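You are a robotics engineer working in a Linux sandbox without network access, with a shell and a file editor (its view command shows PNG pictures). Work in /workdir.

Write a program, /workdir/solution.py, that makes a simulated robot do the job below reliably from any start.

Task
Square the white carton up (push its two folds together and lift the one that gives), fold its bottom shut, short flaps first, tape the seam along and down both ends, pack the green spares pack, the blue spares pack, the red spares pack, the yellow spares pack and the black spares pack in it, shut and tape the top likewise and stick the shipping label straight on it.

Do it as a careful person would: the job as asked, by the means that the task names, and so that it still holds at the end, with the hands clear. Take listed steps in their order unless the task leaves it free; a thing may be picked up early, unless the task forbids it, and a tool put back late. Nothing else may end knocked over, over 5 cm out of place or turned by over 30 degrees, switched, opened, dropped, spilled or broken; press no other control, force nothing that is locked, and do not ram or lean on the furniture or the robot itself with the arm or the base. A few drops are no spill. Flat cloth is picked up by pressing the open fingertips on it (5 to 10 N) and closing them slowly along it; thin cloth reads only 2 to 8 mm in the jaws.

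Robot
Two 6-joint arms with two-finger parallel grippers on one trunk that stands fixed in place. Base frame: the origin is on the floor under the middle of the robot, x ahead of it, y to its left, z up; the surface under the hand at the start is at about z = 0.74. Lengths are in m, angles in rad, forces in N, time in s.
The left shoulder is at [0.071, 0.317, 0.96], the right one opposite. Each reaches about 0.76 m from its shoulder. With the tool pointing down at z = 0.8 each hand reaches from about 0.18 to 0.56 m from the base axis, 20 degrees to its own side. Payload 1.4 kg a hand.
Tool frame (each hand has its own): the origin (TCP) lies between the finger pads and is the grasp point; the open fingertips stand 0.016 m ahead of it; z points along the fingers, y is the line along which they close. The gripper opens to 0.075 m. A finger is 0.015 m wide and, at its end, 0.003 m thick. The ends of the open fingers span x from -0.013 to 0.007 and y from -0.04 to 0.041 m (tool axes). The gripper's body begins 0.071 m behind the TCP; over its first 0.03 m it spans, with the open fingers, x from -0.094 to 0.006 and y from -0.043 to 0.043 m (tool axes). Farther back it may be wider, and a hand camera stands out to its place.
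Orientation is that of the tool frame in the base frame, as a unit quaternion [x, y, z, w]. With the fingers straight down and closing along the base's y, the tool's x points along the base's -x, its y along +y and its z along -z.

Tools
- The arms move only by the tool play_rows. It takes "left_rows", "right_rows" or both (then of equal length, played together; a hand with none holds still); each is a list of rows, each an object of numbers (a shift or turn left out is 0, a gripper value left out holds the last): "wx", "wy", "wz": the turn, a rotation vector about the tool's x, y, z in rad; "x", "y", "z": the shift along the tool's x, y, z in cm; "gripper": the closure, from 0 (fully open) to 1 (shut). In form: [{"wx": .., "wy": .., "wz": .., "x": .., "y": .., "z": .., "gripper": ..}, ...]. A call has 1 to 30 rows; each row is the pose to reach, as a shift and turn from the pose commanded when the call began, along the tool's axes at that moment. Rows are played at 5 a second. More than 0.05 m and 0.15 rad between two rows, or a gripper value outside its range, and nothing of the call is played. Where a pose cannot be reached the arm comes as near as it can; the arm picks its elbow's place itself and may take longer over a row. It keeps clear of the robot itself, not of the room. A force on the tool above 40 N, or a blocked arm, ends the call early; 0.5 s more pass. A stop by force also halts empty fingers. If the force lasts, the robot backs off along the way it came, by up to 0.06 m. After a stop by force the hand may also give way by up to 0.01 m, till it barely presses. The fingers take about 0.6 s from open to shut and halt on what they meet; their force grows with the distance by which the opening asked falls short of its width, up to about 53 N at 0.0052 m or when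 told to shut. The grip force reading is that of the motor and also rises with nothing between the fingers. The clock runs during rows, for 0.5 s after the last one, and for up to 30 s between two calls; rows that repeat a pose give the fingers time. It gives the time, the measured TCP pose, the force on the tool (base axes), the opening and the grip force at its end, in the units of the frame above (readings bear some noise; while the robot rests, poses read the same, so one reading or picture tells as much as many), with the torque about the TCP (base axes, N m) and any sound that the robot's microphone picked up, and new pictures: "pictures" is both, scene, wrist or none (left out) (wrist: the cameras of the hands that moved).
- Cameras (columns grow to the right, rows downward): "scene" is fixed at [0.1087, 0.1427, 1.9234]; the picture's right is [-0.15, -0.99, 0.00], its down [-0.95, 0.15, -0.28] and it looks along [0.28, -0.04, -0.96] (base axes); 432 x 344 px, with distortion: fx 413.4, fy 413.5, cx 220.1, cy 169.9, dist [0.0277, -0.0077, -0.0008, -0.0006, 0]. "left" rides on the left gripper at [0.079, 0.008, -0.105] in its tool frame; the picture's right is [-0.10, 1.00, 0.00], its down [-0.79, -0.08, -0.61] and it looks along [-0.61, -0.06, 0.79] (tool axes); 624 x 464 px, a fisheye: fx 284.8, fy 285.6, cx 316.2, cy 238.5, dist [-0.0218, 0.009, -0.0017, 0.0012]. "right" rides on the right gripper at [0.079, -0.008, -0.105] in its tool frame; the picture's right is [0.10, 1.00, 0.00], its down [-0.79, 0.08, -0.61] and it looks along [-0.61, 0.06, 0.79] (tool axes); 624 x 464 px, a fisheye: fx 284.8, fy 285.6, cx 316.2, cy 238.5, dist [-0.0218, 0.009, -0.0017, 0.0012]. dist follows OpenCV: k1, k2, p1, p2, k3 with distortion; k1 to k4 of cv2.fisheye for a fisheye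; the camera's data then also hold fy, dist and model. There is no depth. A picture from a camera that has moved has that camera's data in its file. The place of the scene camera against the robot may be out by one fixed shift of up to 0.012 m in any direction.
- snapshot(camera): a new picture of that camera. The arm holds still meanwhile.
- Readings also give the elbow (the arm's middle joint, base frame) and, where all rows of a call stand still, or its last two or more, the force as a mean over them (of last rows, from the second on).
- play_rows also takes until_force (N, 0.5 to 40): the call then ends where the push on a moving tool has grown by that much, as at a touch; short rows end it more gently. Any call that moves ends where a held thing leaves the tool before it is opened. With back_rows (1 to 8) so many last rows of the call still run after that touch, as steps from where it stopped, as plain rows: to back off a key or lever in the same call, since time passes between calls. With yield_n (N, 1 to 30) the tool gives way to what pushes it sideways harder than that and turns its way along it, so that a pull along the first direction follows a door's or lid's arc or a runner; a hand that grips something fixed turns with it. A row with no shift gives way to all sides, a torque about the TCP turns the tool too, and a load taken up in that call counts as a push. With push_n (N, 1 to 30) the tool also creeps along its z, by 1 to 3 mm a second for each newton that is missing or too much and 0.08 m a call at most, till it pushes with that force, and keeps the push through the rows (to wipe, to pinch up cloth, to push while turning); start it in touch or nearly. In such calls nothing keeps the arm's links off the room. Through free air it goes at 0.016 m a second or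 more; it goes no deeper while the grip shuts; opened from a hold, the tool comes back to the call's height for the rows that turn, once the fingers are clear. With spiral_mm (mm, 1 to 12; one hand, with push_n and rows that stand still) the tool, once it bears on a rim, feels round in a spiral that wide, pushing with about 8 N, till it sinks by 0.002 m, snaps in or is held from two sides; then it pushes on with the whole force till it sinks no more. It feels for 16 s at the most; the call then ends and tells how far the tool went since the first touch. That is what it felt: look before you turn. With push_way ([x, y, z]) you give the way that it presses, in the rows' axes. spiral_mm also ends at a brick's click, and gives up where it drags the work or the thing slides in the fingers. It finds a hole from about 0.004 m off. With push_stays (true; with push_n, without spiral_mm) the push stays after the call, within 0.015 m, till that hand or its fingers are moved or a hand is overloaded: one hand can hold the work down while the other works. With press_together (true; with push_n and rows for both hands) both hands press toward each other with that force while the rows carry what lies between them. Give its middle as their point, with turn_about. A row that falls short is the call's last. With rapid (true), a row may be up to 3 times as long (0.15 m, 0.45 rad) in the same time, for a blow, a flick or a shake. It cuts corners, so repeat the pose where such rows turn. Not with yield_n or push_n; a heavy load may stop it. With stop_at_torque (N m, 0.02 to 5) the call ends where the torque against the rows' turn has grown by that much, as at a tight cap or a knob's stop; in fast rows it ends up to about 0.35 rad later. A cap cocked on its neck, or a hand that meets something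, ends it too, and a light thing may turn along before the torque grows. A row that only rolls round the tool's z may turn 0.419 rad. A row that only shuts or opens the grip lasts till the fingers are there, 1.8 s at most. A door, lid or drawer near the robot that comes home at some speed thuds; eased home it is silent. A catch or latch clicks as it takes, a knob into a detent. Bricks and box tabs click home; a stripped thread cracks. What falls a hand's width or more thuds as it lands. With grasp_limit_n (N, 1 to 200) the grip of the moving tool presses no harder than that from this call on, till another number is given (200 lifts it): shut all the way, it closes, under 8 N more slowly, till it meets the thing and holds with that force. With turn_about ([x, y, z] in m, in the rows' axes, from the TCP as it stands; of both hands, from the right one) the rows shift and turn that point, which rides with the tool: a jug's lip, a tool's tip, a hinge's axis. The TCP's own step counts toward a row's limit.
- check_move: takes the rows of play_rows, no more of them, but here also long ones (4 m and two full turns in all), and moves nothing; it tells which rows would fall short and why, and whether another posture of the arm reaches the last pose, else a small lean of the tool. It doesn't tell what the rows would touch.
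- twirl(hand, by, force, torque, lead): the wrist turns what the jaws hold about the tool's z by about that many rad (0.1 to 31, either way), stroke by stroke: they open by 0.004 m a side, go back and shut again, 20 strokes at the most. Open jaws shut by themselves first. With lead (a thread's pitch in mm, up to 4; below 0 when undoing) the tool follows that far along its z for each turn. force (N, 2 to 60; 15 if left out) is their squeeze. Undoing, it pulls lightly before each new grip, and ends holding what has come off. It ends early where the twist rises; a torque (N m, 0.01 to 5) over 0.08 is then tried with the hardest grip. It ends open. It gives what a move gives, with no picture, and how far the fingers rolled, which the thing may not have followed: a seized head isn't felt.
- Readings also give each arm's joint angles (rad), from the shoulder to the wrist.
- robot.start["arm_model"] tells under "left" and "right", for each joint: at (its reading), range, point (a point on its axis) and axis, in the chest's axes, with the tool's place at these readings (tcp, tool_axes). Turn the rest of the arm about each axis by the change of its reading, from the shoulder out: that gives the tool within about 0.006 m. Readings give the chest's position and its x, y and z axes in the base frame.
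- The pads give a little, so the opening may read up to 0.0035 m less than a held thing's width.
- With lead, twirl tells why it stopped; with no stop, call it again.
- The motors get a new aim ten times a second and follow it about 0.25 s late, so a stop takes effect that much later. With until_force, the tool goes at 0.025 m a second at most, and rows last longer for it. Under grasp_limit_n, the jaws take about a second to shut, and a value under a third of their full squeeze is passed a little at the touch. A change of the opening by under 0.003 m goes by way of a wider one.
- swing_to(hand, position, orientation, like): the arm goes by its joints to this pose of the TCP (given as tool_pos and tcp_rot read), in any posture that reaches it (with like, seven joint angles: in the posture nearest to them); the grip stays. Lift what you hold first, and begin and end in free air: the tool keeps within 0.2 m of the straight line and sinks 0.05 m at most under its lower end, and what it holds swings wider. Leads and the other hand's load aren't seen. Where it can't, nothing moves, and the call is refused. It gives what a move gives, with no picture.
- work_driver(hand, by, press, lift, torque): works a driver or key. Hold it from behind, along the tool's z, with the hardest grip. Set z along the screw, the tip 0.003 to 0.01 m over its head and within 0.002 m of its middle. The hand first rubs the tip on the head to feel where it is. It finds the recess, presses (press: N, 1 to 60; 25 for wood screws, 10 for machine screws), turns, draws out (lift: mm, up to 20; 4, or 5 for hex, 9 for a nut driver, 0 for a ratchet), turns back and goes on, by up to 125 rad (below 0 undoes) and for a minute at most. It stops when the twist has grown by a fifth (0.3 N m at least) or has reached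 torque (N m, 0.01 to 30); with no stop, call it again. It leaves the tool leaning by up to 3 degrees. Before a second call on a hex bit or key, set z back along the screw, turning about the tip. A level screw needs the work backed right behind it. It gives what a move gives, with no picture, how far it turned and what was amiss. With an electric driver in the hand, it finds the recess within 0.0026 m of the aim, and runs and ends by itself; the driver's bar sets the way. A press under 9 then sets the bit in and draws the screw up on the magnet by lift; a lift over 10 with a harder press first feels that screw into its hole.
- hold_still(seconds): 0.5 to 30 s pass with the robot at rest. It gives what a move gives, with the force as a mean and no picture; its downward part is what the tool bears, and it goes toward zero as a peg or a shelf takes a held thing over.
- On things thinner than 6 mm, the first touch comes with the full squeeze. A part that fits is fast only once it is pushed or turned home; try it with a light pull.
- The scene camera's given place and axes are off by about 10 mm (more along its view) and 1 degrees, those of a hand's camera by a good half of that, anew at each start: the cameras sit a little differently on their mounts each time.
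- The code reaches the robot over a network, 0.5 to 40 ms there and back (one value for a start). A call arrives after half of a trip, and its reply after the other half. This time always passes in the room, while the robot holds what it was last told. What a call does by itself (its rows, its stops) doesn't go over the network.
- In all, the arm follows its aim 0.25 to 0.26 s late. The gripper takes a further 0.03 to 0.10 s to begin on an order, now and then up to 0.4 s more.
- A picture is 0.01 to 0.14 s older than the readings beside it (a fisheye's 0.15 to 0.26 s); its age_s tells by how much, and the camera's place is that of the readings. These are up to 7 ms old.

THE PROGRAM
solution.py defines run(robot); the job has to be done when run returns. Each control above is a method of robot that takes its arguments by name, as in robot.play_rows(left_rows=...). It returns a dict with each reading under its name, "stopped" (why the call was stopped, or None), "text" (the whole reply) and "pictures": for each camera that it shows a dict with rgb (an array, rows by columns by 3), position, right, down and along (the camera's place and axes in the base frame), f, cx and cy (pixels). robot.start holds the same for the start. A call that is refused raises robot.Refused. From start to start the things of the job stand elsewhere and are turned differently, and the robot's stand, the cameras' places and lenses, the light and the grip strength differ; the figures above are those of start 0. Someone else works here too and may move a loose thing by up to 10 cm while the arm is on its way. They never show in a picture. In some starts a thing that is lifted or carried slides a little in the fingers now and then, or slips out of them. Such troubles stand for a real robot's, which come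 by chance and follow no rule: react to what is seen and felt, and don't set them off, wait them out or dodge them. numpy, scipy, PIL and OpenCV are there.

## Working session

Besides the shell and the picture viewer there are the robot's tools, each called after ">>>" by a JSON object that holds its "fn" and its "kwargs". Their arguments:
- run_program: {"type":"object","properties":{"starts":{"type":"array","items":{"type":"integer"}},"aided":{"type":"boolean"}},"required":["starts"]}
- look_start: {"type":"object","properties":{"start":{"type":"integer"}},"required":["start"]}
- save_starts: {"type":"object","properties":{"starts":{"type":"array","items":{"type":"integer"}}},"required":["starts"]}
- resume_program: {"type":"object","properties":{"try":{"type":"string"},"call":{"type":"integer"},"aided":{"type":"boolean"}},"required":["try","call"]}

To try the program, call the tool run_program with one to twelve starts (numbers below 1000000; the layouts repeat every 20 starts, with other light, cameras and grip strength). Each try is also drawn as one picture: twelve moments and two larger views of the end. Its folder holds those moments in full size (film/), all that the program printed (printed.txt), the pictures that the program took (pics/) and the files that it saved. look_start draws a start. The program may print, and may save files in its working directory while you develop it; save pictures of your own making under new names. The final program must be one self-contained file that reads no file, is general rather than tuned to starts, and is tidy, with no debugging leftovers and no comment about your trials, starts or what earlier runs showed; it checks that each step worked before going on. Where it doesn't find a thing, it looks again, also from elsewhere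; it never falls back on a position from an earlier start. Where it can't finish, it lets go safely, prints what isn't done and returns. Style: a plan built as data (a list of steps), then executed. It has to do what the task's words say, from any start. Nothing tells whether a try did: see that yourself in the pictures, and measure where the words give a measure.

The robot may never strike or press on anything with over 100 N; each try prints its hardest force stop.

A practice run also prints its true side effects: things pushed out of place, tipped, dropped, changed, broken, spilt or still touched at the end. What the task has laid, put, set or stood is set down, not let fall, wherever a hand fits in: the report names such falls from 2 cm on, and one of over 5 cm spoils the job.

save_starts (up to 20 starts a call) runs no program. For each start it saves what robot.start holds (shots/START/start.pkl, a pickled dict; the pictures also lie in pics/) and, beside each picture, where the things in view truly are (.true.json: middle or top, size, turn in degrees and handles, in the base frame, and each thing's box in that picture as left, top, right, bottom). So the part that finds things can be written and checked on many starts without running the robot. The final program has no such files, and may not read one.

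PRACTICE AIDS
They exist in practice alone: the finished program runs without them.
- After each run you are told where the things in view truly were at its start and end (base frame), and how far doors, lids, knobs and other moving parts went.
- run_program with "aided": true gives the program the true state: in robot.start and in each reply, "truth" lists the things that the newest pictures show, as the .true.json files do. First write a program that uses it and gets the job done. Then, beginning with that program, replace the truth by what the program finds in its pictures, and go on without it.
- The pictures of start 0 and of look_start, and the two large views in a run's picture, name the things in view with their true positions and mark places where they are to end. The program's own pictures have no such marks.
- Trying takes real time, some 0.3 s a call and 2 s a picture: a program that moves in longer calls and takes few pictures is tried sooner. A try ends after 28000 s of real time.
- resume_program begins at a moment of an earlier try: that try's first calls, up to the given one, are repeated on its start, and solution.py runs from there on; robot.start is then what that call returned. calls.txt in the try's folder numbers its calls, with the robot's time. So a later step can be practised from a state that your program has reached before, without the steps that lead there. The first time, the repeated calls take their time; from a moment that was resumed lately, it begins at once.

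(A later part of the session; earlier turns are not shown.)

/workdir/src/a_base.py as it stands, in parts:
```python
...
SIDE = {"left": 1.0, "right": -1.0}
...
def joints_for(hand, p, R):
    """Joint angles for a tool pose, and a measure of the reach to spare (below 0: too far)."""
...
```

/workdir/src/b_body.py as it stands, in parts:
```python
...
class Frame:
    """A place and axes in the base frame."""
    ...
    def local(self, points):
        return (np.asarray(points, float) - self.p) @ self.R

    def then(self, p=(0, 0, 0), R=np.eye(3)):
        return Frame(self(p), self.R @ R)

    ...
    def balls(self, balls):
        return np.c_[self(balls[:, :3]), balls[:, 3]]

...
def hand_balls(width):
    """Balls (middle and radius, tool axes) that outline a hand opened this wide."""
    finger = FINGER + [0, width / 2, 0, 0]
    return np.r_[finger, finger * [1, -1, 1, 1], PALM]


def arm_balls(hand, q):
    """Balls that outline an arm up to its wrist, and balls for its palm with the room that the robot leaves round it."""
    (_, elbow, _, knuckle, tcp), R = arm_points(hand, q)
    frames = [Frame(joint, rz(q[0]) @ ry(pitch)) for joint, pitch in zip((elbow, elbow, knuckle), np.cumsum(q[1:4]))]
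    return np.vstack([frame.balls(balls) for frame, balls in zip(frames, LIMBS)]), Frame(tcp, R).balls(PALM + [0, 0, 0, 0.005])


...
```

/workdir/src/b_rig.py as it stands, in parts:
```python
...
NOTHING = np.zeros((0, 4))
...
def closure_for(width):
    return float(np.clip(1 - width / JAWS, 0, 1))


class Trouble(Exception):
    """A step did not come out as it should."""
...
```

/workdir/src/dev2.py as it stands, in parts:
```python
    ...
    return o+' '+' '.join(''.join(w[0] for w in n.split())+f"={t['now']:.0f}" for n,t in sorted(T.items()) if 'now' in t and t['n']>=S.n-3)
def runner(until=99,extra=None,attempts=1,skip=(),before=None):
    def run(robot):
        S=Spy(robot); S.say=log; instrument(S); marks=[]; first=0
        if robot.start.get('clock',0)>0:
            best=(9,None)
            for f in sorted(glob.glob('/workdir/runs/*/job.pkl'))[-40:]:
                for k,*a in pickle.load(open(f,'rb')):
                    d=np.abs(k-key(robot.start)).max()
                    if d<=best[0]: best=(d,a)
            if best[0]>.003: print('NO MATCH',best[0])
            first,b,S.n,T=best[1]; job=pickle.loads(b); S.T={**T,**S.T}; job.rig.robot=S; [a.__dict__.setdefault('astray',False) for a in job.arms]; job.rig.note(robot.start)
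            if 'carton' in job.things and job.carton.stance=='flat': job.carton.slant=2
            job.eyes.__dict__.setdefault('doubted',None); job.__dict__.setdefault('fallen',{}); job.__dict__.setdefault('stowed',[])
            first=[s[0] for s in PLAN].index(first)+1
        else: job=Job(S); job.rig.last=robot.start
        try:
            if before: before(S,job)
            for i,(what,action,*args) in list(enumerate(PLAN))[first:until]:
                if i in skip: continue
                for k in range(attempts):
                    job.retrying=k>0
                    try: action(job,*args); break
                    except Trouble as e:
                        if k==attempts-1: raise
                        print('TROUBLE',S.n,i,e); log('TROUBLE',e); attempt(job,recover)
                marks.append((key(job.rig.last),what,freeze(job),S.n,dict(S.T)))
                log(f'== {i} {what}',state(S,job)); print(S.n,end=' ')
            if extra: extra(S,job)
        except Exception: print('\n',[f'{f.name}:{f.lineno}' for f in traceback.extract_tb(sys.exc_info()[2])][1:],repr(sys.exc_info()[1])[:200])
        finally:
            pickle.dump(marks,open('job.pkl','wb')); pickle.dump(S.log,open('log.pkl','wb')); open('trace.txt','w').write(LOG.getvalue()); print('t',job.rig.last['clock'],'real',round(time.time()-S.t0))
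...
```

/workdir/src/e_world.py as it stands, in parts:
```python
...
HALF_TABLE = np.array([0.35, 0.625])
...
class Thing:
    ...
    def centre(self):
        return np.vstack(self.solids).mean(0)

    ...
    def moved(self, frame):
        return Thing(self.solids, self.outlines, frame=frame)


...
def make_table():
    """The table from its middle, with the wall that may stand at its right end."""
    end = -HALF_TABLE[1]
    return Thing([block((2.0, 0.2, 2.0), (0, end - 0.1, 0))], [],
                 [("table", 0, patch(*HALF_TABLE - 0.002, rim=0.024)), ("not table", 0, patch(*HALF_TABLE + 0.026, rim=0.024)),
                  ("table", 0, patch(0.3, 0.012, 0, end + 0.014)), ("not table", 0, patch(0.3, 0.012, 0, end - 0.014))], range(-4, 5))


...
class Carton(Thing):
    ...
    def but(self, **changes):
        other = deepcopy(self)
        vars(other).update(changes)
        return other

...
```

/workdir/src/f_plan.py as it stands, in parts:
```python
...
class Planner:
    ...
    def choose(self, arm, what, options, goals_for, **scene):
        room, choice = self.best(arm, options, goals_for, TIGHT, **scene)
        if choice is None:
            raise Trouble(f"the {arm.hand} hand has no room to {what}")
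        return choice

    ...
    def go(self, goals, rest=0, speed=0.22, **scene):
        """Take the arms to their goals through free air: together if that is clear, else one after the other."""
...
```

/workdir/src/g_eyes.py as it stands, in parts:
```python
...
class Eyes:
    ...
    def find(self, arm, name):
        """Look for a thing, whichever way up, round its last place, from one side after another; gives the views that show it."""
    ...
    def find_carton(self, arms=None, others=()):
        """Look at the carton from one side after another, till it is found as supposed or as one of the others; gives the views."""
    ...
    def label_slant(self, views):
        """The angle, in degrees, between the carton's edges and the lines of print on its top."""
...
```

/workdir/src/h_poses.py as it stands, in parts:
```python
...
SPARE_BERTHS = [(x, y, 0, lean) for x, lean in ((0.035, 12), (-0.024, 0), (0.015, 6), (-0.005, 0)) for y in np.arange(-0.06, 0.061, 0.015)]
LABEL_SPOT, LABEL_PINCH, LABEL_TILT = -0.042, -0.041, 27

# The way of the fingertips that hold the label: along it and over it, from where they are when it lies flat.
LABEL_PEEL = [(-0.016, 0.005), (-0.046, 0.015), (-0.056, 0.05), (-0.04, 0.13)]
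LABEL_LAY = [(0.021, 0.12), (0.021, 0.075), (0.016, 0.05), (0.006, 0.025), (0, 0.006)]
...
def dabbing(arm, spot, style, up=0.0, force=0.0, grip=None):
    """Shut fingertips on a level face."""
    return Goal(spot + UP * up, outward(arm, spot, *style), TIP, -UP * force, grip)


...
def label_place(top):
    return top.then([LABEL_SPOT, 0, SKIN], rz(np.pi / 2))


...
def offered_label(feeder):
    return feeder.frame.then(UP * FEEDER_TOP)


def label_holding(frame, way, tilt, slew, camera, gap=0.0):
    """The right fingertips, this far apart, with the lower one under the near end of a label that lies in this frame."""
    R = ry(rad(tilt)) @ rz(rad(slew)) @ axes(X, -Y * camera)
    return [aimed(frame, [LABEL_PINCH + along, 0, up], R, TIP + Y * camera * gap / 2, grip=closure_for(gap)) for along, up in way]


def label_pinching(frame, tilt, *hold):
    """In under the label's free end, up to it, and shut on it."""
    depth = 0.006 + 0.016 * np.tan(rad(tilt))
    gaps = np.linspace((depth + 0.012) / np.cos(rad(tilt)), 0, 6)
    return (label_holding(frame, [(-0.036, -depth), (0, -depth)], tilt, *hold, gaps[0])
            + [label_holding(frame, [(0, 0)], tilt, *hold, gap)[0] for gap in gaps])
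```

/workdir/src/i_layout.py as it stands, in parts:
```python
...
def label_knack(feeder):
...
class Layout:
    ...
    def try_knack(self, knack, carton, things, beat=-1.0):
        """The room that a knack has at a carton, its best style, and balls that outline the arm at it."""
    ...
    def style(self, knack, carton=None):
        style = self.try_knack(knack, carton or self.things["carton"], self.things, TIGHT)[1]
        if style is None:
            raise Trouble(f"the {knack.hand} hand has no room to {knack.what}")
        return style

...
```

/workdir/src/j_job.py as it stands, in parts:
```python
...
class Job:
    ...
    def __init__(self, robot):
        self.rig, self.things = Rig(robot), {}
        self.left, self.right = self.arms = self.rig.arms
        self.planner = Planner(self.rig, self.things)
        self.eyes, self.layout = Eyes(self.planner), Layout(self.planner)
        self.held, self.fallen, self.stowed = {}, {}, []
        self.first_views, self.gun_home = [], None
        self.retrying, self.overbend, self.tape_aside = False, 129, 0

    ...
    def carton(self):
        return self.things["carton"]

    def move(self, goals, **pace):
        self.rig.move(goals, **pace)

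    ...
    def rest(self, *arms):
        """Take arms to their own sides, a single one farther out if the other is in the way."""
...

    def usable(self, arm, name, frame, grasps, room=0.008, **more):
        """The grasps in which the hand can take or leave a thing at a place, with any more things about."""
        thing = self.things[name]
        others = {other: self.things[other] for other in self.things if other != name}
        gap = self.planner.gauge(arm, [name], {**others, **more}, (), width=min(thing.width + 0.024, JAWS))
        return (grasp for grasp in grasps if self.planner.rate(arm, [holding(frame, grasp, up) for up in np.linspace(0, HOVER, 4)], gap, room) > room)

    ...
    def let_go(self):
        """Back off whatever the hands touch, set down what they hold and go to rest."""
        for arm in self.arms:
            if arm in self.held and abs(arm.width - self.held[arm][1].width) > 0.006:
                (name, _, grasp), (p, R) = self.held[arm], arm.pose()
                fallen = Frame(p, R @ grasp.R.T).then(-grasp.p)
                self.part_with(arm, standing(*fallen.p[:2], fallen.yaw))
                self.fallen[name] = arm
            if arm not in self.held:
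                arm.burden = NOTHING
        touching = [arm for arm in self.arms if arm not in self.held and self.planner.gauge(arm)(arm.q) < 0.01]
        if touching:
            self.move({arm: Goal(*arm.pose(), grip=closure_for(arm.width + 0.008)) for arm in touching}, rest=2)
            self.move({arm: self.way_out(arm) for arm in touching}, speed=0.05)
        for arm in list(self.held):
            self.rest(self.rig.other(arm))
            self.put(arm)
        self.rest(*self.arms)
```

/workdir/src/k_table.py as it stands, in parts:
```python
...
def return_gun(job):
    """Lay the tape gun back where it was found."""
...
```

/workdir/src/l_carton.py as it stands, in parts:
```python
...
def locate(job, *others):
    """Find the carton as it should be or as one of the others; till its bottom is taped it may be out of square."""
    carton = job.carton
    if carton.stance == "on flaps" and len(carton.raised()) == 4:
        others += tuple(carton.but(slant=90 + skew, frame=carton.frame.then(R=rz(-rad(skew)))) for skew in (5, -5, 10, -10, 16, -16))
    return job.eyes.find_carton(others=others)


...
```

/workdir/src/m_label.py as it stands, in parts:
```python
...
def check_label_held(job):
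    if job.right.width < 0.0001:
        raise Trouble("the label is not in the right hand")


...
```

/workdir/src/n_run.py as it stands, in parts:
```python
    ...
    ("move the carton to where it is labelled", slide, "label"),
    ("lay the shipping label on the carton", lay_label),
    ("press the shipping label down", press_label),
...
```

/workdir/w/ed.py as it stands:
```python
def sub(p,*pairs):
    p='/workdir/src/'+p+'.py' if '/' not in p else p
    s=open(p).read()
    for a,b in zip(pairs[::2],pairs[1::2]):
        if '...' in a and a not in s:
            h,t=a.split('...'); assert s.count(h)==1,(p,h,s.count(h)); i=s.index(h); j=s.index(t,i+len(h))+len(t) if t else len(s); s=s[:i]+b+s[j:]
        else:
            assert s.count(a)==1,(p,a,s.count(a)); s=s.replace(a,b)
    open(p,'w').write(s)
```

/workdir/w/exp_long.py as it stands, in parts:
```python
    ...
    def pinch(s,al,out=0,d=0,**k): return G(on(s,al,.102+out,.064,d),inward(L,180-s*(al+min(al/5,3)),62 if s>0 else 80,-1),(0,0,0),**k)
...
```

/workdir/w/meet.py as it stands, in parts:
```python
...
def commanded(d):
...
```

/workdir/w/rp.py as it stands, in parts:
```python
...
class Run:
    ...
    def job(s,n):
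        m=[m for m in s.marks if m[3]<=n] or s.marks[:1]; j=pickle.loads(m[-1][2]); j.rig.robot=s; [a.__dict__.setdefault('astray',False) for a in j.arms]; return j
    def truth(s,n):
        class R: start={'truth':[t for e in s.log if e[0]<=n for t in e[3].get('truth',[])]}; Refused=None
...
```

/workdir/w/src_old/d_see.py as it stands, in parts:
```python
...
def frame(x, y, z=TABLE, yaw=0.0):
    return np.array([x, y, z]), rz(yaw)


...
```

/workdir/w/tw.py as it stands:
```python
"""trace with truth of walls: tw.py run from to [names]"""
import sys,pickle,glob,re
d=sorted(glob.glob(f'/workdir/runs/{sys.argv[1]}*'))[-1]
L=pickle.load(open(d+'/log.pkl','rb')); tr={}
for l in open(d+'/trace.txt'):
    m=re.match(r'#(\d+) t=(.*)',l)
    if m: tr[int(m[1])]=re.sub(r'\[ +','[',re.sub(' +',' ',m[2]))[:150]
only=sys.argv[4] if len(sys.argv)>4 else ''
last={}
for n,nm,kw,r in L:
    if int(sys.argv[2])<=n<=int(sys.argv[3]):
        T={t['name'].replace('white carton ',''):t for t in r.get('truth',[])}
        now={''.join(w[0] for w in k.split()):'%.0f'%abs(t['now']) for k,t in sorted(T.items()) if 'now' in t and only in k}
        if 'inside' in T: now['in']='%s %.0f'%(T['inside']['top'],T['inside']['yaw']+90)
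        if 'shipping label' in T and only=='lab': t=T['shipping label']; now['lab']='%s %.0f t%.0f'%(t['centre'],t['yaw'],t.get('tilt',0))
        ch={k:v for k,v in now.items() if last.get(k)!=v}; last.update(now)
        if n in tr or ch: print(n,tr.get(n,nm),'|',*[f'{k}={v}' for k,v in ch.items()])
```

```bash
cd /workdir/w; cat > e1.py <<'E'
from ed import *
sub('h_poses','LABEL_SPOT, LABEL_PINCH, LABEL_TILT = -0.042, -0.041, 27','LABEL_SPOT, LABEL_PINCH, LABEL_BEND, LABEL_TILT = -0.042, -0.041, 0.017, 27',
'LABEL_PEEL = [(-0.016, 0.005), (-0.046, 0.015),','LABEL_PEEL = [(-0.016, 0.009), (-0.046, 0.015),',
'''    """In under the label's free end, up to it, and shut on it."""''','''    """In under the label's free end, up with it till it slopes like the fingers, and shut on it."""''',
'''    return (label_holding(frame, [(-0.036, -depth), (0, -depth)], tilt, *hold, gaps[0])
            + [label_holding(frame, [(0, 0)], tilt, *hold, gap)[0] for gap in gaps])''',
'''    lifted = LABEL_BEND * (1 - np.cos(rad(tilt))) / 2, LABEL_BEND * np.sin(rad(tilt))
    return (label_holding(frame, [(-0.036, -depth), (0, -depth), (0, 0)], tilt, *hold, gaps[0])
            + [label_holding(frame, [lifted], tilt, *hold, gap)[0] for gap in gaps])''')
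sub('m_label','''def check_label_held(job):...    job.eyes.label_slant(locate(job))

''','''def take_label(job):
    """Peel the label off its feeder by its free end."""
    right = job.right
    if job.holds_label():
        return
    job.rest(job.left)
    knack, gun = label_knack(job.things["feeder"]), job.things["gun"]
    rooms = [job.layout.try_knack(knack, job.carton, {**job.things, "gun": gun.moved(frame)})[0] for frame in (gun.frame, job.gun_home)]
    if rooms[0] < min(rooms[1], knack.enough) - 0.002:
        return_gun(job)
    job.eyes.find(right, "feeder")
    tilt, *hold = job.layout.style(knack)
    offered = offered_label(job.things["feeder"])
    before, *pinch = label_pinching(offered, tilt, *hold)
    job.go({right: before})
    shut, job.label_hold = pinch[-1], hold
    right.burden = np.c_[Frame(shut.p, shut.R).local(shut.spot + DANGLING_LABEL @ offered.R.T), np.full(len(DANGLING_LABEL), 0.02)]
    job.move({right: pinch}, speed=0.03, rest=3)
    job.move({right: label_holding(offered, LABEL_PEEL, tilt, *hold)}, speed=0.03)
    if not job.holds_label():
        raise Trouble("the label is not in the right hand")


def spread_label(job):
    """Lay the held label lengthwise on the near half of the top, its free end first, and pin it there while the hand lets go."""
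    (left, right), hold = job.arms, job.label_hold
    job.go({right: label_holding(label_place(job.carton.top), LABEL_LAY, LABEL_TILT, *hold)[0]}, speed=0.15)
    job.eyes.find_carton([left])
    if not job.holds_label():
        raise Trouble("the label has slipped from the right hand")
    place = label_place(job.carton.top)
    job.move({right: label_holding(place, LABEL_LAY, LABEL_TILT, *hold)}, speed=0.04)
    right.burden, job.label_hold = NOTHING, None
    pin = lambda *style: [dabbing(left, place(X * 0.025), style, up, grip=1) for up in (0.04, 0)]
    over, on = pin(*job.planner.choose(left, "pin the label", DAB_STYLES, pin, touch=["carton"], width=0))
    job.go({left: over})
    job.move({left: [on, on.but(push=-6 * UP)]}, speed=0.05)
    job.move({right: label_holding(place, [(0, 0.005)], LABEL_TILT, *hold, 0.011)}, rest=2)
    job.move({right: label_holding(place, [(-0.04, 0.007)], LABEL_TILT, *hold, 0.011)}, speed=0.02)
    job.move({right: right.goal.but(UP * 0.05)})
    job.move({left: [on, over]}, speed=0.05)


def lay_label(job):
    """See that the label comes to lie on the carton."""
    if job.holds_label():
        spread_label(job)
    job.eyes.label_slant(locate(job))

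''')
sub('n_run','''    ("lay the shipping label''','''    ("peel the shipping label off its feeder", take_label),
    ("lay the shipping label''')
sub('j_job','self.first_views, self.gun_home = [], None','self.first_views, self.gun_home, self.label_hold = [], None, None',
'''    def usable(self''','''    def holds_label(self):
        return self.label_hold is not None and 0.0001 <= self.right.width < 0.001

    def usable(self''',
'''        """Back off whatever the hands touch, set down what they hold and go to rest."""
''','''        """Back off whatever the hands touch, set down what they hold, except for the sticky label, and go to rest."""
''',
'''            if arm not in self.held:
                arm.burden = NOTHING
''','''        if self.label_hold and not self.holds_label():
            self.right.burden, self.label_hold = NOTHING, None
''','grip=closure_for(arm.width + 0.008)) for arm in touching}','grip=1 if len(arm.burden) else closure_for(arm.width + 0.008)) for arm in touching}')
sub('dev2','def runner(','''def upgrade(job):
    job.__dict__.setdefault('label_hold',None); t=job.things.get('table')
    if t and abs(t.centre[1]+.1)<1e-6: job.things['table']=make_table(); job.things['table'].frame=t.frame.then([*HALF_TABLE,0])
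    return job
def runner(''','job=pickle.loads(b);','job=upgrade(pickle.loads(b));')
sub('/workdir/w/rp.py','j=pickle.loads(m[-1][2]);','j=upgrade(pickle.loads(m[-1][2]));')
E
python e1.py; cat ../src/f_plan.py | sed -n 20,140p; for s in 65 70 69 67; do cat ../runs/096_start$s/printed.txt | tr '\n' ' ' | cut -c1-400; echo; done
```

```text
        tool = np.r_[hand_balls(arm.width if width is None else width), arm.burden if burden is None else burden]
        limbs, palm = arm_balls(arm.hand, q + strain)
        return np.r_[limbs, Frame(*arm.pose(q)).balls(tool), palm]

    def posed(self, arm, goal=None, **shape):
        goal = goal or arm.goal
        q = arm.motors(goal)[0]
        return self.outline(arm, q, arm.strain(q, goal), **shape)

    def gauge(self, arm, touch=(), things=None, partner=None, **shape):
        """A function that gives the arm's least gap at given motor angles; fingers and load may touch the named things."""
        things = self.things if things is None else things
        hard = np.array(TRUNK + [box for name, thing in things.items() if name not in touch for box in thing.boxes()])
        soft = np.array([box for name in touch if name in things for box in things[name].boxes()])
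        if partner is None:
            partner = self.posed(self.rig.other(arm))

        def gap(q, strain=0.0):
            whole = self.outline(arm, q, strain, **shape)
            balls = whole[:-len(PALM)]
            body = np.delete(balls[:PALM_END], FINGERS, 0)[2:]
            above = balls[:, 2] - balls[:, 3] - TABLE
            least = min(box_gaps(balls[2:], hard).min(), above.min() + (ROOMY if touch else 0), above[FINGERS.stop:PALM_END].min(),
                        ball_gaps(balls[FINGERS.start:], balls[UPPER_ARM]).min() + 0.01)
            if len(soft):
                least = min(least, box_gaps(body, soft).min())
            return min(least, ball_gaps(whole, partner).min()) if len(partner) else least
        return gap

    def rate(self, arm, goals, gap, beat=-1.0):
        """The least room, in metres, that these goals leave to joint limits and obstacles."""
        least, angles = ROOMY, []
        for goal in goals:
            q, margin = arm.motors(goal)
            least = min(least, 0.15 * margin)
            if least <= beat:
                return least
            angles.append(q)
        for q, goal in zip(angles, goals):
            least = min(least, gap(q, arm.strain(q, goal) if goal.push.any() else 0.0))
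            if least <= beat:
                break
        return least

    def best(self, arm, options, goals_for, beat=-1.0, enough=ROOMY, **scene):
        """The room left by the option whose goals leave the most, and that option; earlier ones are preferred."""
        gap, choice = self.gauge(arm, **scene), None
        for option in options:
            room = self.rate(arm, goals_for(*option), gap, beat + 0.001)
            if room > beat + 0.001:
                beat, choice = room, option
                if room >= enough - 0.001:
                    break
        return beat, choice

    def choose(self, arm, what, options, goals_for, **scene):
        room, choice = self.best(arm, options, goals_for, TIGHT, **scene)
        if choice is None:
            raise Trouble(f"the {arm.hand} hand has no room to {what}")
        return choice

    def over_table(self, arm, q):
        """How far a carried thing is inside the part of the table on which it would stay if it fell."""
        if not arm.load:
            return ROOMY
        spot = self.things["table"].frame.local(Frame(*arm.pose(q))(arm.load[1]))
        return np.min(HALF_TABLE - np.abs(spot[:2])) - 0.06

    def route(self, arm, goal, **scene):
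        """Goals that take the arm by its joints to a goal, round whatever is in the way and gently into a tight place."""
        clear = self.gauge(arm, width=max(arm.width, opening(goal.grip)) if goal.grip is not None else None, **scene)
        gap = lambda q: np.array([clear(q), self.over_table(arm, q)])
        ends = np.array([arm.motors(arm.goal)[0], arm.motors(goal)[0]])
        slack = np.array([gap(q) for q in ends])

        def free(q):
            wanted = slack + 10 * (room - 0.007) * np.linalg.norm((ends - q) * LEVER, axis=1, keepdims=True)
            return np.all(gap(q) > np.minimum(room, wanted.min(0)) - [0.004, 0.004 + 3 * (ROOMY - room)])

        def passable(a, b):
            steps = np.linspace(a, b, 3 + int(np.linalg.norm((b - a) * LEVER) / 0.02))[1:-1]
            return all(map(free, steps[self.dice.permutation(len(steps))]))

        nodes, verdicts = list(ends), {}
        for count, room in ((0, ROOMY), (40, ROOMY), (80, ROOMY), (80, 0.018), (120, 0.012), (160, 0.008)):
            verdicts = {leg: True for leg in verdicts if verdicts[leg]}
            for scatter in self.dice.choice([0, 0.03, 0.03], count):
                end = (arm.goal, goal)[self.dice.integers(2)]
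                shift = UP * self.dice.uniform(0, 0.2) - end.R[:, 2] * self.dice.uniform(0, 3 * scatter) + self.dice.normal(0, scatter, 3)
                q = arm.motors(end.but(shift))[0]
                q = q + self.dice.integers(2) * (self.dice.random(6) * (ends[self.dice.integers(2)] - q) + self.dice.normal(0, count / 300, 6))
                q = np.clip(q, Q_LOW + 0.08, Q_HIGH - 0.08)
                if free(q) and np.allclose(arm.motors(Goal(*arm.pose(q)))[0], q):
                    nodes.append(q)
            cost = np.linalg.norm((np.array(nodes)[:, None] - nodes) * LEVER, axis=2) + 0.02
            while True:
                for (i, j), verdict in verdicts.items():
                    cost[i, j] = cost[j, i] = cost[i, j] * verdict
                before = dijkstra(cost, indices=1, return_predecessors=True)[1]
                if before[0] < 0:
                    break
                path = [0]
                while path[-1] != 1:
                    leg = tuple(sorted((path[-1], before[path[-1]])))
                    if leg not in verdicts:
                        verdicts[leg] = passable(nodes[leg[0]], nodes[leg[1]])
                    if not verdicts[leg]:
                        break
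                    path.append(before[path[-1]])
                else:
                    last = nodes[path[-2]] - ends[1]
                    length = np.linalg.norm(last * LEVER)
                    easing = [ends[1] + last * rest / length for rest in EASING if rest < length and slack[1, 0] < 0.018]
                    return [Goal(*arm.pose(q)) for q in [nodes[k] for k in path[1:-1]] + easing] + [goal]
        raise Trouble(f"the {arm.hand} hand finds no clear way to {goal.spot.round(3)}")

    def go(self, goals, rest=0, speed=0.22, **scene):
        """Take the arms to their goals through free air: together if that is clear, else one after the other."""
        pace = dict(speed=speed, spin=0.72, by_joints=True, rest=rest)
        if len(goals) == 2:
            ways = {arm: self.route(arm, goal, partner=(), **scene) for arm, goal in goals.items()}
54 75 86 107 163 174 187 200 229 265 276 287 317 333 349 366 382 395 TROUBLE 400 18 the carton was not where it had been 416 441 476 484 TROUBLE 493 22 the move was stopped: stopped in row 21 (right hand): the force on the tool passed its limit at 40 N (the readings are from after the stop); the commanded pose is now the measured one TROUBLE 509 22 the feeder is not to be seen TROUBLE 523 22 the f

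55 76 87 179 225 236 250 263 291 327 338 349 368 403 421 449 483 496 TROUBLE 501 18 the carton was not where it had been 517 542 577 588 616 625 639 640 t 1291.9 real 1332 

55 76 87 109 158 169 182 196 225 266 277 288 307 323 351 380 397 411 424 454 489 500 528 537 551 552 t 1203.2 real 1364 

55 74 85 115 162 173 186 199 227 264 275 286 305 341 375 391 407 420 433 461 495 506 534 543 557 558 t 1131.8 real 1190 
```

>>> {"fn": "resume_program", "kwargs": {"try": "096_start65", "call": 484, "aided": true}}

```text
start 65: the program ran to its end; ended at 1137 s after 69 calls; force stops 0; side effects: none; picture: runs/097_start65/film.png
truly, at the start (base frame, m): spares pack middle [0.611, 0.331, 0.76], turned 113.0 degrees; white carton inside top [0.317, 0.139, 0.828], turned -102.0 degrees; spares pack middle [0.429, 0.353, 0.756], turned 57.0 degrees; spares pack middle [0.487, 0.529, 0.753], turned 34.0 degrees; spares pack middle [0.517, 0.347, 0.755], turned 99.0 degrees; spares pack middle [0.298, 0.328, 0.752], turned 51.0 degrees; shipping label middle [0.392, -0.433, 0.815], turned -80.0 degrees; white carton back bottom flap middle [0.234, -0.017, 0.752], turned to 0.0 degrees (shut 90.0, open 0.0); white carton back wall middle [0.326, -0.036, 0.752], turned to 178.0 degrees (shut 90.0, open 0.0); white carton back top flap middle [0.418, -0.055, 0.752], turned to 0.0 degrees (shut 90.0, open 0.0); white carton front bottom flap middle [0.268, 0.149, 0.742], turned to 0.0 degrees (shut 90.0, open 0.0); white carton left bottom flap middle [0.279, 0.183, 0.749], turned to 0.0 degrees (shut 90.0, open 0.0); white carton left wall middle [0.367, 0.165, 0.749], turned to 2.0 degrees (shut 90.0, open 0.0); white carton front top flap middle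 [0.452, 0.111, 0.742], turned to 0.0 degrees (shut 90.0, open 0.0); white carton left top flap middle [0.456, 0.146, 0.749], turned to 0.0 degrees (shut 90.0, open 0.0); red tape gun middle [0.413, -0.256, 0.769], turned 2.0 degrees
truly, at the end (base frame, m): white carton middle [0.491, 0.003, 0.792], turned -91.0 degrees; shipping label middle [0.364, 0.005, 0.845], turned -3.0 degrees; label feeder middle [0.417, -0.429, 0.777], turned -80.0 degrees; red tape gun middle [0.413, -0.254, 0.769], turned 2.0 degrees; white carton left wall middle [0.406, 0.124, 0.792], turned to 88.7 degrees (shut 90.0, open 0.0); white carton right wall middle [0.402, -0.12, 0.792], turned to 88.7 degrees (shut 90.0, open 0.0); white carton right top flap middle [0.402, -0.076, 0.839], turned to 89.9 degrees (shut 90.0, open 0.0); white carton left top flap middle [0.407, 0.081, 0.839], turned to 89.9 degrees (shut 90.0, open 0.0); white carton back top flap middle [0.361, 0.001, 0.843], turned to 90.2 degrees (shut 90.0, open 0.0); white carton back wall middle [0.318, 0.002, 0.792], turned to 91.3 degrees (shut 90.0, open 0.0); white carton front top flap middle [0.448, 0.003, 0.843], turned to 90.1 degrees (shut 90.0, open 0.0)
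truly, parts that move: white carton back bottom flap turns from 90 (shut) to 0 (open) degrees: 0 at the start, 0 to 90.3 on the way, 90 at the end; white carton back wall turns from 90 (shut) to 0 (open) degrees: 178 at the start, 45.4 to 178 on the way, 91.3 at the end; white carton back top flap turns from 90 (shut) to 0 (open) degrees: 0 at the start, -0.9 to 90.3 on the way, 90.2 at the end; white carton front bottom flap turns from 90 (shut) to 0 (open) degrees: 0 at the start, -1.2 to 90.3 on the way, 90 at the end; white carton left bottom flap turns from 90 (shut) to 0 (open) degrees: 0 at the start, 0 to 131.7 on the way, 89.7 at the end; white carton left wall turns from 90 (shut) to 0 (open) degrees: 2 at the start, 2 to 134.6 on the way, 88.7 at the end; white carton front top flap turns from 90 (shut) to 0 (open) degrees: 0 at the start, -5.8 to 90.3 on the way, 90.1 at the end; white carton left top flap turns from 90 (shut) to 0 (open) degrees: 0 at the start, -0.1 to 126.2 on the way, 89.9 at the end
495 513 522 TROUBLE 531 25 the move was stopped: stopped in row 4 (right hand): the held thing left the tool; the commanded pose is now the measured one
552 553 t 1137.5 real 112
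```

>>> {"fn": "resume_program", "kwargs": {"try": "096_start70", "call": 588, "aided": true}}

```text
start 70: the program ran to its end; ended at 1293 s after 52 calls; force stops 0; side effects: none; picture: runs/098_start70/film.png
truly, at the start (base frame, m): spares pack middle [0.359, 0.288, 0.76], turned -14.0 degrees; white carton inside top [0.334, 0.088, 0.828], turned -105.0 degrees; spares pack middle [0.606, 0.267, 0.756], turned -89.0 degrees; spares pack middle [0.566, 0.017, 0.753], turned -98.0 degrees; spares pack middle [0.275, 0.375, 0.755], turned 42.0 degrees; spares pack middle [0.641, 0.06, 0.752], turned 118.0 degrees; shipping label middle [0.45, -0.461, 0.815], turned -114.0 degrees; white carton left bottom flap middle [0.3, 0.133, 0.749], turned to 0.0 degrees (shut 90.0, open 0.0); white carton left wall middle [0.386, 0.11, 0.749], turned to 2.0 degrees (shut 90.0, open 0.0); white carton front bottom flap middle [0.287, 0.1, 0.742], turned to 0.0 degrees (shut 90.0, open 0.0); red tape gun middle [0.413, -0.306, 0.769], turned 2.0 degrees; label feeder middle [0.473, -0.471, 0.777], turned -114.0 degrees; white carton left top flap middle [0.473, 0.086, 0.749], turned to 0.0 degrees (shut 90.0, open 0.0); white carton front top flap middle [0.468, 0.051, 0.742], turned to 0.0 degrees (shut 90.0, open 0.0); white carton back bottom flap middle [0.242, -0.064, 0.752], turned to 0.0 degrees (shut 90.0, open 0.0); white carton right wall middle [0.324, -0.122, 0.745], turned to 2.0 degrees (shut 90.0, open 0.0)
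truly, at the end (base frame, m): white carton middle [0.517, 0.004, 0.792], turned -91.0 degrees; shipping label middle [0.388, 0.006, 0.845], turned -3.0 degrees; red tape gun middle [0.417, -0.306, 0.769], turned 2.0 degrees; white carton left wall middle [0.433, 0.125, 0.792], turned to 87.8 degrees (shut 90.0, open 0.0); white carton right wall middle [0.427, -0.119, 0.792], turned to 87.8 degrees (shut 90.0, open 0.0); label feeder middle [0.473, -0.471, 0.777], turned -114.0 degrees; white carton left top flap middle [0.433, 0.082, 0.839], turned to 89.9 degrees (shut 90.0, open 0.0); white carton right top flap middle [0.426, -0.076, 0.839], turned to 89.9 degrees (shut 90.0, open 0.0); white carton back top flap middle [0.386, 0.001, 0.843], turned to 90.2 degrees (shut 90.0, open 0.0); white carton back wall middle [0.343, 0.002, 0.792], turned to 92.2 degrees (shut 90.0, open 0.0); white carton front top flap middle [0.474, 0.005, 0.843], turned to 90.1 degrees (shut 90.0, open 0.0)
truly, parts that move: white carton left bottom flap turns from 90 (shut) to 0 (open) degrees: 0 at the start, -0.1 to 131.7 on the way, 89.7 at the end; white carton left wall turns from 90 (shut) to 0 (open) degrees: 2 at the start, 2 to 135 on the way, 87.8 at the end; white carton front bottom flap turns from 90 (shut) to 0 (open) degrees: 0 at the start, -0.3 to 90.3 on the way, 90 at the end; white carton left top flap turns from 90 (shut) to 0 (open) degrees: 0 at the start, -0.2 to 123.7 on the way, 89.9 at the end; white carton front top flap turns from 90 (shut) to 0 (open) degrees: 0 at the start, -4.6 to 90.3 on the way, 90.1 at the end; white carton back bottom flap turns from 90 (shut) to 0 (open) degrees: 0 at the start, 0 to 90.3 on the way, 90 at the end; white carton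 right wall turns from 90 (shut) to 0 (open) degrees: 2 at the start, 2 to 135 on the way, 87.8 at the end; white carton right top flap turns from 90 (shut) to 0 (open) degrees: -0 at the start, -0.4 to 126.4 on the way, 89.9 at the end
598 616 625 639 640 t 1292.9 real 160
```

```bash
cd /workdir/w; for r in 097 098; do grep -h "_label" ../runs/${r}_*/trace.txt | cut -c1-120 | head -12; done; python tw.py 096_start72 122 133 | cut -c1-190; echo; python tw.py 096_start72 300 312 | cut -c1-190;  echo; python tw.py 096_start68 436 446 | cut -c1-220
```

```text
#488 t=1007 take_label:14 R e[-2 -3 -2] F[3 2 0] w59.8 m0.39  
#492 t=1016 take_label:18 R e[-2  4 -2] F[0 0 1] w70.7 m0.40  
#493 t=1022 take_label:21 R e[5 3 3] F[3 3 2] w0.2 m0.46  
#495 t=1029 take_label:22 R e[ 0 -1  0] F[ 0 -1 -2] w0.2 m0.70  
#496 t=1034 spread_label:30 R e[ 1  0 -2] F[-2 -1  0] w0.2 m0.75  
#498 t=1039 spread_label:31 L e[-2 -1 -2] F[-1  0  2] w59.8 m0.51  
#501 t=1044 spread_label:35 R e[-2  2  4] F[-1  0  6] w0.2 m0.56  
#503 t=1049 spread_label:39 L e[ 0 -1  0] F[-3  3 -1] w0.0 m0.30  
#504 t=1051 spread_label:40 L e[-2  2  1] F[-2  1 13] w0.0 m0.44  
#505 t=1052 spread_label:41 R e[1 1 1] F[ 0 -1 -2] w11.2 m0.56  
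#506 t=1055 spread_label:42 R e[ 1  0 -1] F[ 2  1 -3] w11.4 m0.53  
#507 t=1056 spread_label:43 R e[4 1 2] F[ 0  0 -1] w11.4 m0.58  
#592 t=1187 take_label:14 R e[-3 -1 -3] F[2 0 1] w59.8 m0.51  
#596 t=1197 take_label:18 R e[ 0  2 -1] F[1 1 3] w35.7 m0.17  
#597 t=1201 take_label:21 R e[4 0 6] F[-1  0  5] w0.2 m0.27  
#598 t=1208 take_label:22 R e[1 0 2] F[ 0 -1 -2] w0.2 m0.34  
#599 t=1212 spread_label:30 R e[1 0 0] F[-5  0  0] w0.2 m0.52  
#601 t=1217 spread_label:31 L e[-3 -1 -3] F[0 0 2] w60.1 m0.44  
#604 t=1222 spread_label:35 R e[-1  2  4] F[-1  2  4] w0.2 m0.50  
#606 t=1228 spread_label:39 L e[-1 -1  0] F[-6  4 -2] w0.0 m0.18  
#607 t=1230 spread_label:40 L e[-2  1 -3] F[-5  3  7] w0.0 m0.33  
#608 t=1231 spread_label:41 R e[0 2 1] F[ 0  0 -3] w11.3 m0.50  
#609 t=1233 spread_label:42 R e[1 0 0] F[ 0  1 -2] w11.3 m0.45  
#610 t=1234 spread_label:43 R e[3 0 0] F[ 1  1 -2] w11.3 m0.45  
122 play_rows | fbf=0 ftf=0 lbf=0 ltf=0 lw=2 rbf=0 rw=2 in=[0.4, 0.045, 0.828] -14
123 203 draw_near:106 L e[-3 -1 -3] F[4 1 -1] w0.0 m0.23  |
126 208 take:62 L e[6 -4 2] F[-5 0 1] w74.1 m0.10  |
129 212 take:64 L e[0 0 0] F[-4 0 -3] w74.1 m0.05 stopped in row 5 (left hand): the force on the tool passed its limit at 40 N (the readings are from afte |
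131 214 let_go:115 L e[-2 0 -5] F[-24 3 -3] w74.1 m0.05  |
132 214 let_go:116 L e[-2 1 -5] F[-3 -1 -2] w74.1 m0.05  |

300 556 tape_seam:314 L e[1 2 0] F[5 -1 1] w74.7 m0.34  | bbf=90 fbf=90 lbf=90 ltf=0 lw=88 rbf=90 rw=88 in=[0.47, -0.092, 0.921] -4
301 560 stand_by:267 L e[-3 1 -2] F[3 1 2] w0.0 m0.75  | bw=92 rtf=0
302 play_rows | in=[0.468, -0.092, 0.921] -4
303 568 tape_seam:316 R e[6 10 -1] F[-2 -6 4] w21.9 m0.57  |
304 574 tape_seam:317 L e[0 1 -5] F[4 -4 1] w0.0 m0.57  |
305 576 tape_seam:318 L e[-5 3 -3] F[-2 4 23] w0.0 m0.72  | ftf=1 in=[0.47, -0.092, 0.921] -4
306 578 roll:273 R e[0 0 0] F[-1 -1 -6] w21.9 m0.43 L e[0 0 0] F[-2 4 21] w0.0 m0.72 rip  | ftf=2 in=[0.471, -0.092, 0.921] -4
308 580 let_go:115 L e[1 -3 6] F[2 0 10] w8.0 m0.72  | in=[0.472, -0.09, 0.921] -4
309 582 let_go:116 L e[0 -2 2] F[-4 4 -3] w8.0 m0.52  |
310 play_rows | in=[0.471, -0.09, 0.921] -4
311 591 rest:36 L e[0 1 -1] F[2 1 1] w8.0 m0.26  |

436 hold_still | btf=1 ftf=0 lbf=90 ltf=0 lw=88 rbf=90 rtf=0 rw=88 in=[0.483, -0.095, 0.748] -1
439 868 fold_short_flaps:197 L e[7 -12 7] F[0 -4 7] w0.0 m0.83 R e[-2 2 0] F[-1 2 4] w0.0 m0.73  | bbf=90 bw=92 fbf=90 ltf=115 rtf=121 in=[0.484, -0.095, 0.748] -1
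441 873 fold_short_flaps:201 L e[0 1 -2] F[4 -2 0] w0.0 m0.88 R e[1 0 0] F[2 1 -1] w0.0 m0.46  | ltf=63 rtf=65
442 876 rest:36 L e[3 -2 -1] F[2 0 1] w0.0 m0.22 R e[2 1 -1] F[3 0 1] w0.0 m0.21  |
444 882 locate:119 L e[-3 -2 -2] F[-2 -1 0] w0.0 m0.26 R e[-2 2 -3] F[0 0 2] w0.0 m0.18  |
```

```bash
cd /workdir/w; sed -n 40,105p ../src/a_base.py; cat ../src/b_body.py | sed -n 36,80p; cat meet.py | head -30; python - <<'E'
from rp import *
r=Run('096_start72')
for e in r.log:
    if e[0]==306: print(len(e[2]['right_rows']),e[3]['text'][-400:])
E
```

```text
    return cv2.Rodrigues(np.asarray(v, float))[0]


def rotvec(R):
    return Rot.from_matrix(R).as_rotvec()


def wrap(a, period=2 * np.pi):
    return (a + period / 2) % period - period / 2


def axes(z, x=None, y=None):
    """Tool axes from the way the fingers point and a rough x or y."""
    z = unit(z)
    if x is None:
        x = np.cross(y, z)
    x = unit(np.asarray(x, float) - z * np.dot(x, z))
    return np.c_[x, np.cross(z, x), z]


def arm_base(hand):
    return np.array([0.06, 0.3 * SIDE[hand], 0.96])


def arm_points(hand, q):
    """Shoulder, elbow, two wrist points and TCP, and the tool's axes."""
    turn = rz(q[0])
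    shoulder = arm_base(hand) + turn[:, 0] * 0.02
    elbow = shoulder + turn @ ry(q[1])[:, 2] * UPPER
    wrist = elbow + turn @ ry(q[1] + q[2] - FORE_BEND)[:, 2] * FORE
    R = turn @ ry(q[1] + q[2] + q[3])
    knuckle = wrist + R[:, 2] * WRIST
    R = R @ rx(q[4]) @ rz(q[5])
    return np.array([shoulder, elbow, wrist, knuckle, knuckle + R @ [CRANK, 0, HAND]]), R


def joints_for(hand, p, R):
    """Joint angles for a tool pose, and a measure of the reach to spare (below 0: too far)."""
    w = p - R @ [CRANK, 0, HAND] - arm_base(hand)
    yaw = np.arctan2(w[1], w[0])
    M = rz(-yaw) @ R
    pitch = np.arctan2(M[0, 2], M[2, 2]) % (2 * np.pi)
    if pitch > 1.75 * np.pi:
        pitch -= 2 * np.pi
    lean = -np.arcsin(np.clip(M[1, 2], -1, 1))
    roll = np.arctan2(M[1, 0], M[1, 1])
    r = np.hypot(w[0], w[1]) - 0.02 - WRIST * np.sin(pitch)
    h = w[2] - WRIST * np.cos(pitch)
    c = (r * r + h * h - UPPER ** 2 - FORE ** 2) / (2 * UPPER * FORE)
    bend = np.arccos(np.clip(c, -1, 1))
    lift = np.arctan2(r, h) - np.arctan2(FORE * np.sin(bend), UPPER + FORE * np.cos(bend))
    q = np.array([yaw, lift, bend + FORE_BEND, pitch - lift - bend - FORE_BEND, lean, roll])
    return q, 1.5 * (1 - c)


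def joint_torques(hand, q, point, force):
    """What a force at a point of the tool (tool axes) amounts to at the joints."""
    P, R = arm_points(hand, q)
    across = rz(q[0])[:, 1]
    lines = [UP, across, across, across, R @ rz(-q[5])[:, 0], R[:, 2]]
    moments = np.cross(P[4] + R @ point - [arm_base(hand), P[0], P[1], P[2], P[3], P[3]], force)
    return np.einsum("ij,ij->i", lines, moments)


DOWN = axes(-UP, [-1, 0, 0])
TIP = np.array([0.0, 0.0, 0.016])
        return Frame(self.p + share * (other.p - self.p), self.R @ turned(share * rotvec(self.R.T @ other.R)))

    def box(self, size, middle=(0, 0, 0), R=np.eye(3)):
        return np.c_[self.R @ R, self(middle), np.asarray(size) / 2]

    def balls(self, balls):
        return np.c_[self(balls[:, :3]), balls[:, 3]]

    def inverse(self):
        return Frame(-self.p @ self.R, self.R.T)


def standing(x, y, yaw, z=TABLE):
    return Frame([x, y, z], rz(yaw))


def hand_balls(width):
    """Balls (middle and radius, tool axes) that outline a hand opened this wide."""
    finger = FINGER + [0, width / 2, 0, 0]
    return np.r_[finger, finger * [1, -1, 1, 1], PALM]


def arm_balls(hand, q):
    """Balls that outline an arm up to its wrist, and balls for its palm with the room that the robot leaves round it."""
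    (_, elbow, _, knuckle, tcp), R = arm_points(hand, q)
    frames = [Frame(joint, rz(q[0]) @ ry(pitch)) for joint, pitch in zip((elbow, elbow, knuckle), np.cumsum(q[1:4]))]
    return np.vstack([frame.balls(balls) for frame, balls in zip(frames, LIMBS)]), Frame(tcp, R).balls(PALM + [0, 0, 0, 0.005])


def box_gaps(balls, boxes):
    """The distance of each ball from the nearest box."""
    boxes = np.asarray(boxes)
    d = np.abs((balls[None, :, :3] - boxes[:, None, :, 3]) @ boxes[:, :, :3]) - boxes[:, None, :, 4]
    return (np.linalg.norm(np.maximum(d, 0), axis=2) + np.minimum(d.max(2), 0)).min(0) - balls[:, 3]


def ball_gaps(balls, others):
    """The distance of each ball from the nearest of the others."""
    return (np.linalg.norm(balls[:, None, :3] - others[:, :3], axis=2) - others[:, 3]).min(1) - balls[:, 3]


BASE = Frame([0, 0, 0])
TRUNK = [BASE.box([0.325, 0.85, 0.06], [0, 0, 0.83]), BASE.box([0.09, 0.09, 1.5], [-0.05, 0, 0.75]), BASE.box([0.2, 0.28, 0.16], [-0.04, 0, 1.45]),
         *(BASE.box([0.08, 0.08, 0.06], arm_base(hand) - UP * 0.07) for hand in SIDE)]
"""meet.py GLOB: commanded arm-arm gaps (nominal model) at failing rows and the closest passes"""
from rp import *
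import re
def gh(hand,p,R,w):
    q=joints_for(hand,p,R)[0]; B=arm_balls(hand,q)[0]
    return np.r_[np.linspace(B[0],B[1],2),np.linspace(B[1],B[3],8),B[4:5],np.linspace(B[5],B[9],13),B[10:],Frame(p,R).balls(hand_balls(w))]
NAMES=['sh']*2+['up']*8+['elb']+[f'fore{i}' for i in range(13)]+['hous0','hous1']+[f'fin{i%10}' for i in range(20)]+[f'palm{i}' for i in range(6)]+['mot0','mot1','knuck','br0','br1','cam']
def pair(A,B,k=1):
    d=np.linalg.norm(A[:,None,:3]-B[:,:3],axis=2)-A[:,3:]-B[:,3]
    return ' '.join(f'L{NAMES[i]}-R{NAMES[d[i].argmin()]} {d[i].min()*1000:.0f}' for i in np.argsort(d.min(1))[:k])
def commanded(d):
    log=pickle.load(open(d+'/log.pkl','rb')); told=None
    for n,name,kw,rep in log:
        if 'left_tool_pos' not in rep: continue
        rd={h:(np.array(rep[h+'_tool_pos']),Rot.from_quat(rep[h+'_tcp_rot']).as_matrix()) for h in SIDE}
        if told is None: told=dict(rd)
        if name=='swing_to': told[kw['hand']]=(np.array(kw['position']),Rot.from_quat(kw['orientation']).as_matrix())
        if name=='play_rows':
            N=max(len(kw.get(h+'_rows',[])) for h in SIDE); rows=[]
            for i in range(N):
                cur=dict(told)
                for h in SIDE:
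                    if h+'_rows' in kw: w=kw[h+'_rows'][i]; cur[h]=(told[h][0]+told[h][1]@[w['x'],w['y'],w['z']]/100,told[h][1]@turned([w['wx'],w['wy'],w['wz']]))
                rows.append(cur)
            yield n,rows,rep,rd
            told=dict(rd) if rep['stopped'] else dict(cur)
if __name__=='__main__':
  for d in sorted(glob.glob(f'/workdir/runs/{sys.argv[1]}*')):
    if not os.path.exists(d+'/log.pkl'): continue
    low=[]
30 hed as far as the arm can: row 11 (row 11: the arm would meet the other arm; short by 0.004 m and 0.017 rad)
left joints allow a turn about the tool's z of: [0.349, 0.0]
right joints allow a turn about the tool's z of: [0.0, -0.698]
chest position: [-0.0001, 0.0001, 0.9599]
chest axes: [[1.0, 0.0, 0.0003], [0.0, 1.0, -0.0002], [-0.0003, 0.0002, 1.0]]
heard: rip
stops so far: 1, the hardest at 40 N
```

```bash
cd /workdir/w; grep -n "TAPE_\|def anchoring" -A0 ../src/h_poses.py | cut -c1-250; sed -n '/^def anchoring/,/^$/p;/^def taping/,/^$/p;/^def dabbing/,/^$/p' ../src/h_poses.py; sed -n 1,16p ../src/b_body.py | cut -c1-200; cat > meet2.py <<'E'
from meet import *
def g2(h,p,R,w):
    q=joints_for(h,p,R)[0]; l,palm=arm_balls(h,q); return np.r_[l,Frame(p,R).balls(hand_balls(w)),palm]
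for d in sorted(glob.glob('/workdir/runs/'+sys.argv[1]+'*')):
    if not os.path.exists(d+'/log.pkl'): continue
    W={int(l[1:].split()[0]):l.split()[2] for l in open(d+'/trace.txt') if l[0]=='#'}
    low=[]
    for n,rows,rep,rd in commanded(d):
        best=(9,)
        for i,c in enumerate(rows):
            A,B=(g2(h,*c[h],rep[h+'_gripper_width']) for h in SIDE); D=np.linalg.norm(A[:,None,:3]-B[:,:3],axis=2)-A[:,3:]-B[:,3]
            best=min(best,(round(D.min()*1000),n,i+1,*map(int,np.unravel_index(D.argmin(),D.shape)),W[min([k for k in W if k>=n]or[max(W)])],'MEET'*('would meet' in rep['text'])))
            if 'would meet' in rep['text'] and i<16: print(round(D.min()*1000),end=' ')
        low.append(best)
    print(d[-7:],sorted(low)[:3])
E
python meet2.py 096
```

```text
21:TAPE_START = [(-0.17, -0.056, 10, 0, 0)]
22:TAPE_STICK = [(-0.14, -0.056, 15, 0, 0), (-0.136, -0.056, 15, 7, 0)]
23:TAPE_UP = [(-0.136, -0.013, 15, 7, 0), (-0.138, -0.01, 15, 0, 0), (-0.142, 0.004, 15, 0, 0), (-0.134, 0.025, 15, 0, 0), (-0.108, 0.026, 15, 0, 0),
--
25:TAPE_ON = [(0.06, 0.014, 0, 1, 7), (0.085, 0.014, -62, 1.5, 6)]
26:TAPE_DOWN = [(0.11, 0.014, -62, 2.5, 6), (0.114, 0.022, -60, 0, 0), (0.142, 0.018, -56, 0, 0), (0.146, -0.012, -54, 0, 0),
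--
28:TAPE_EASE = [(0.143, -0.058, -54, 0, 0)]
29:TAPE_CUT = [(0.16, -0.058, -30, 0, 0), (0.24, -0.04, -16, 0, 0)]
--
143:def anchoring(arm, carton, along, *style):
def dabbing(arm, spot, style, up=0.0, force=0.0, grip=None):
    """Shut fingertips on a level face."""
    return Goal(spot + UP * up, outward(arm, spot, *style), TIP, -UP * force, grip)

def anchoring(arm, carton, along, *style):
    """The left fingertips over the near flap, and pressing on it, with the arm reaching across the right one."""
    return [dabbing(arm, carton.top([-0.065, along, SKIN]), style, *key) for key in ((0.03, 0), (0, 0), (0, 13))]

def taping(carton, way, aside=0.0):
    """The gun along a way, aimed off the seam by as much as the arm and the carton give sideways there."""
    grasp = TAPING_GRASPS[carton.stance]
    across = lambda y: aside + TAPING_AIMS[carton.stance] + np.interp(y, [-0.136, 0.03, 0.085, 0.136], [0.004, 0, -0.005, 0.005])
    return [aimed(carton.top, [across(y), y, z], axes(-X, rx(rad(lean)) @ -UP) @ grasp.R, grasp.local(ROLLER), [0, along, -down])
            for y, z, lean, along, down in way]

from a_base import *

FINGER = np.array([[0.002, 0.0015, 0.013, 0.003], [-0.005, 0.0015, 0.013, 0.003], [-0.018, 0.002, -0.003, 0.003],
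                   [0.003, 0.004, -0.02, 0.004], [-0.033, 0.003, -0.02, 0.004], [0, 0.01, -0.04, 0.006],
                   [-0.055, 0.006, -0.042, 0.006], [0, 0.018, -0.062, 0.008], [-0.045, 0.018, -0.062, 0.008],
                   [-0.089, 0.012, -0.058, 0.008]])
PALM = np.array([[x, y, -0.082, 0.011] for x in (-0.084, -0.004) for y in (-0.033, 0, 0.033)]
                + [[-CRANK, 0, -0.095, 0.03], [-CRANK, 0, -0.125, 0.03], [-CRANK, 0, -HAND, 0.035],
                   [0.01, 0, -0.128, 0.007], [0.045, 0, -0.128, 0.007], [0.087, 0, -0.12, 0.018]])


# Balls that outline the upper arm and the forearm, from the elbow, and the wrist's housing, from the knuckle.
LIMBS = [np.array(balls) / 1000 for balls in (
    [[0, 0, -264, 55], [0, 0, -198, 38], [-2, 0, -132, 37], [0, -12, -56, 40], [-6, 2, -5, 48]],
    [[-12, -27, -3, 46], [-67, -17, 40, 45], [-60, 12, 90, 42], [-65, 31, 117, 38], [-50, -4, 140, 34], [-59, -1, 175, 45], [-59, -2, 196, 47], [-54, -15, 237, 40]],
    [[-59, 10, -18, 45], [-60, -20, 5, 37]])]
start57 [(8, 262, 11, 10, 10, 'roll:273', ''), (9,), (9,)]
start61 [(9,), (9,), (9,)]
start65 [(7, 251, 11, 7, 13, 'roll:273', ''), (9,), (9,)]
start67 [(9,), (9,), (9,)]
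start68 [(-3, 257, 11, 7, 13, 'roll:273', ''), (6, 256, 5, 7, 13, 'tape_seam:318', ''), (9,)]
start69 [(9,), (9,), (9,)]
start70 [(1, 313, 11, 7, 13, 'roll:273', ''), (9,), (9,)]
start71 [(7, 267, 11, 9, 10, 'roll:273', ''), (9,), (9,)]
7 8 10 11 10 11 11 9 5 1 -3 1 2 4 5 6 start72 [(-3, 306, 11, 10, 10, 'roll:273', 'MEET'), (0, 357, 11, 9, 10, 'roll:273', ''), (6, 305, 6, 10, 10, 'tape_seam:318', '')]
start73 [(7, 250, 11, 9, 10, 'roll:273', ''), (9,), (9,)]
start75 [(2, 220, 11, 9, 10, 'roll:273', ''), (9,), (9,)]
```

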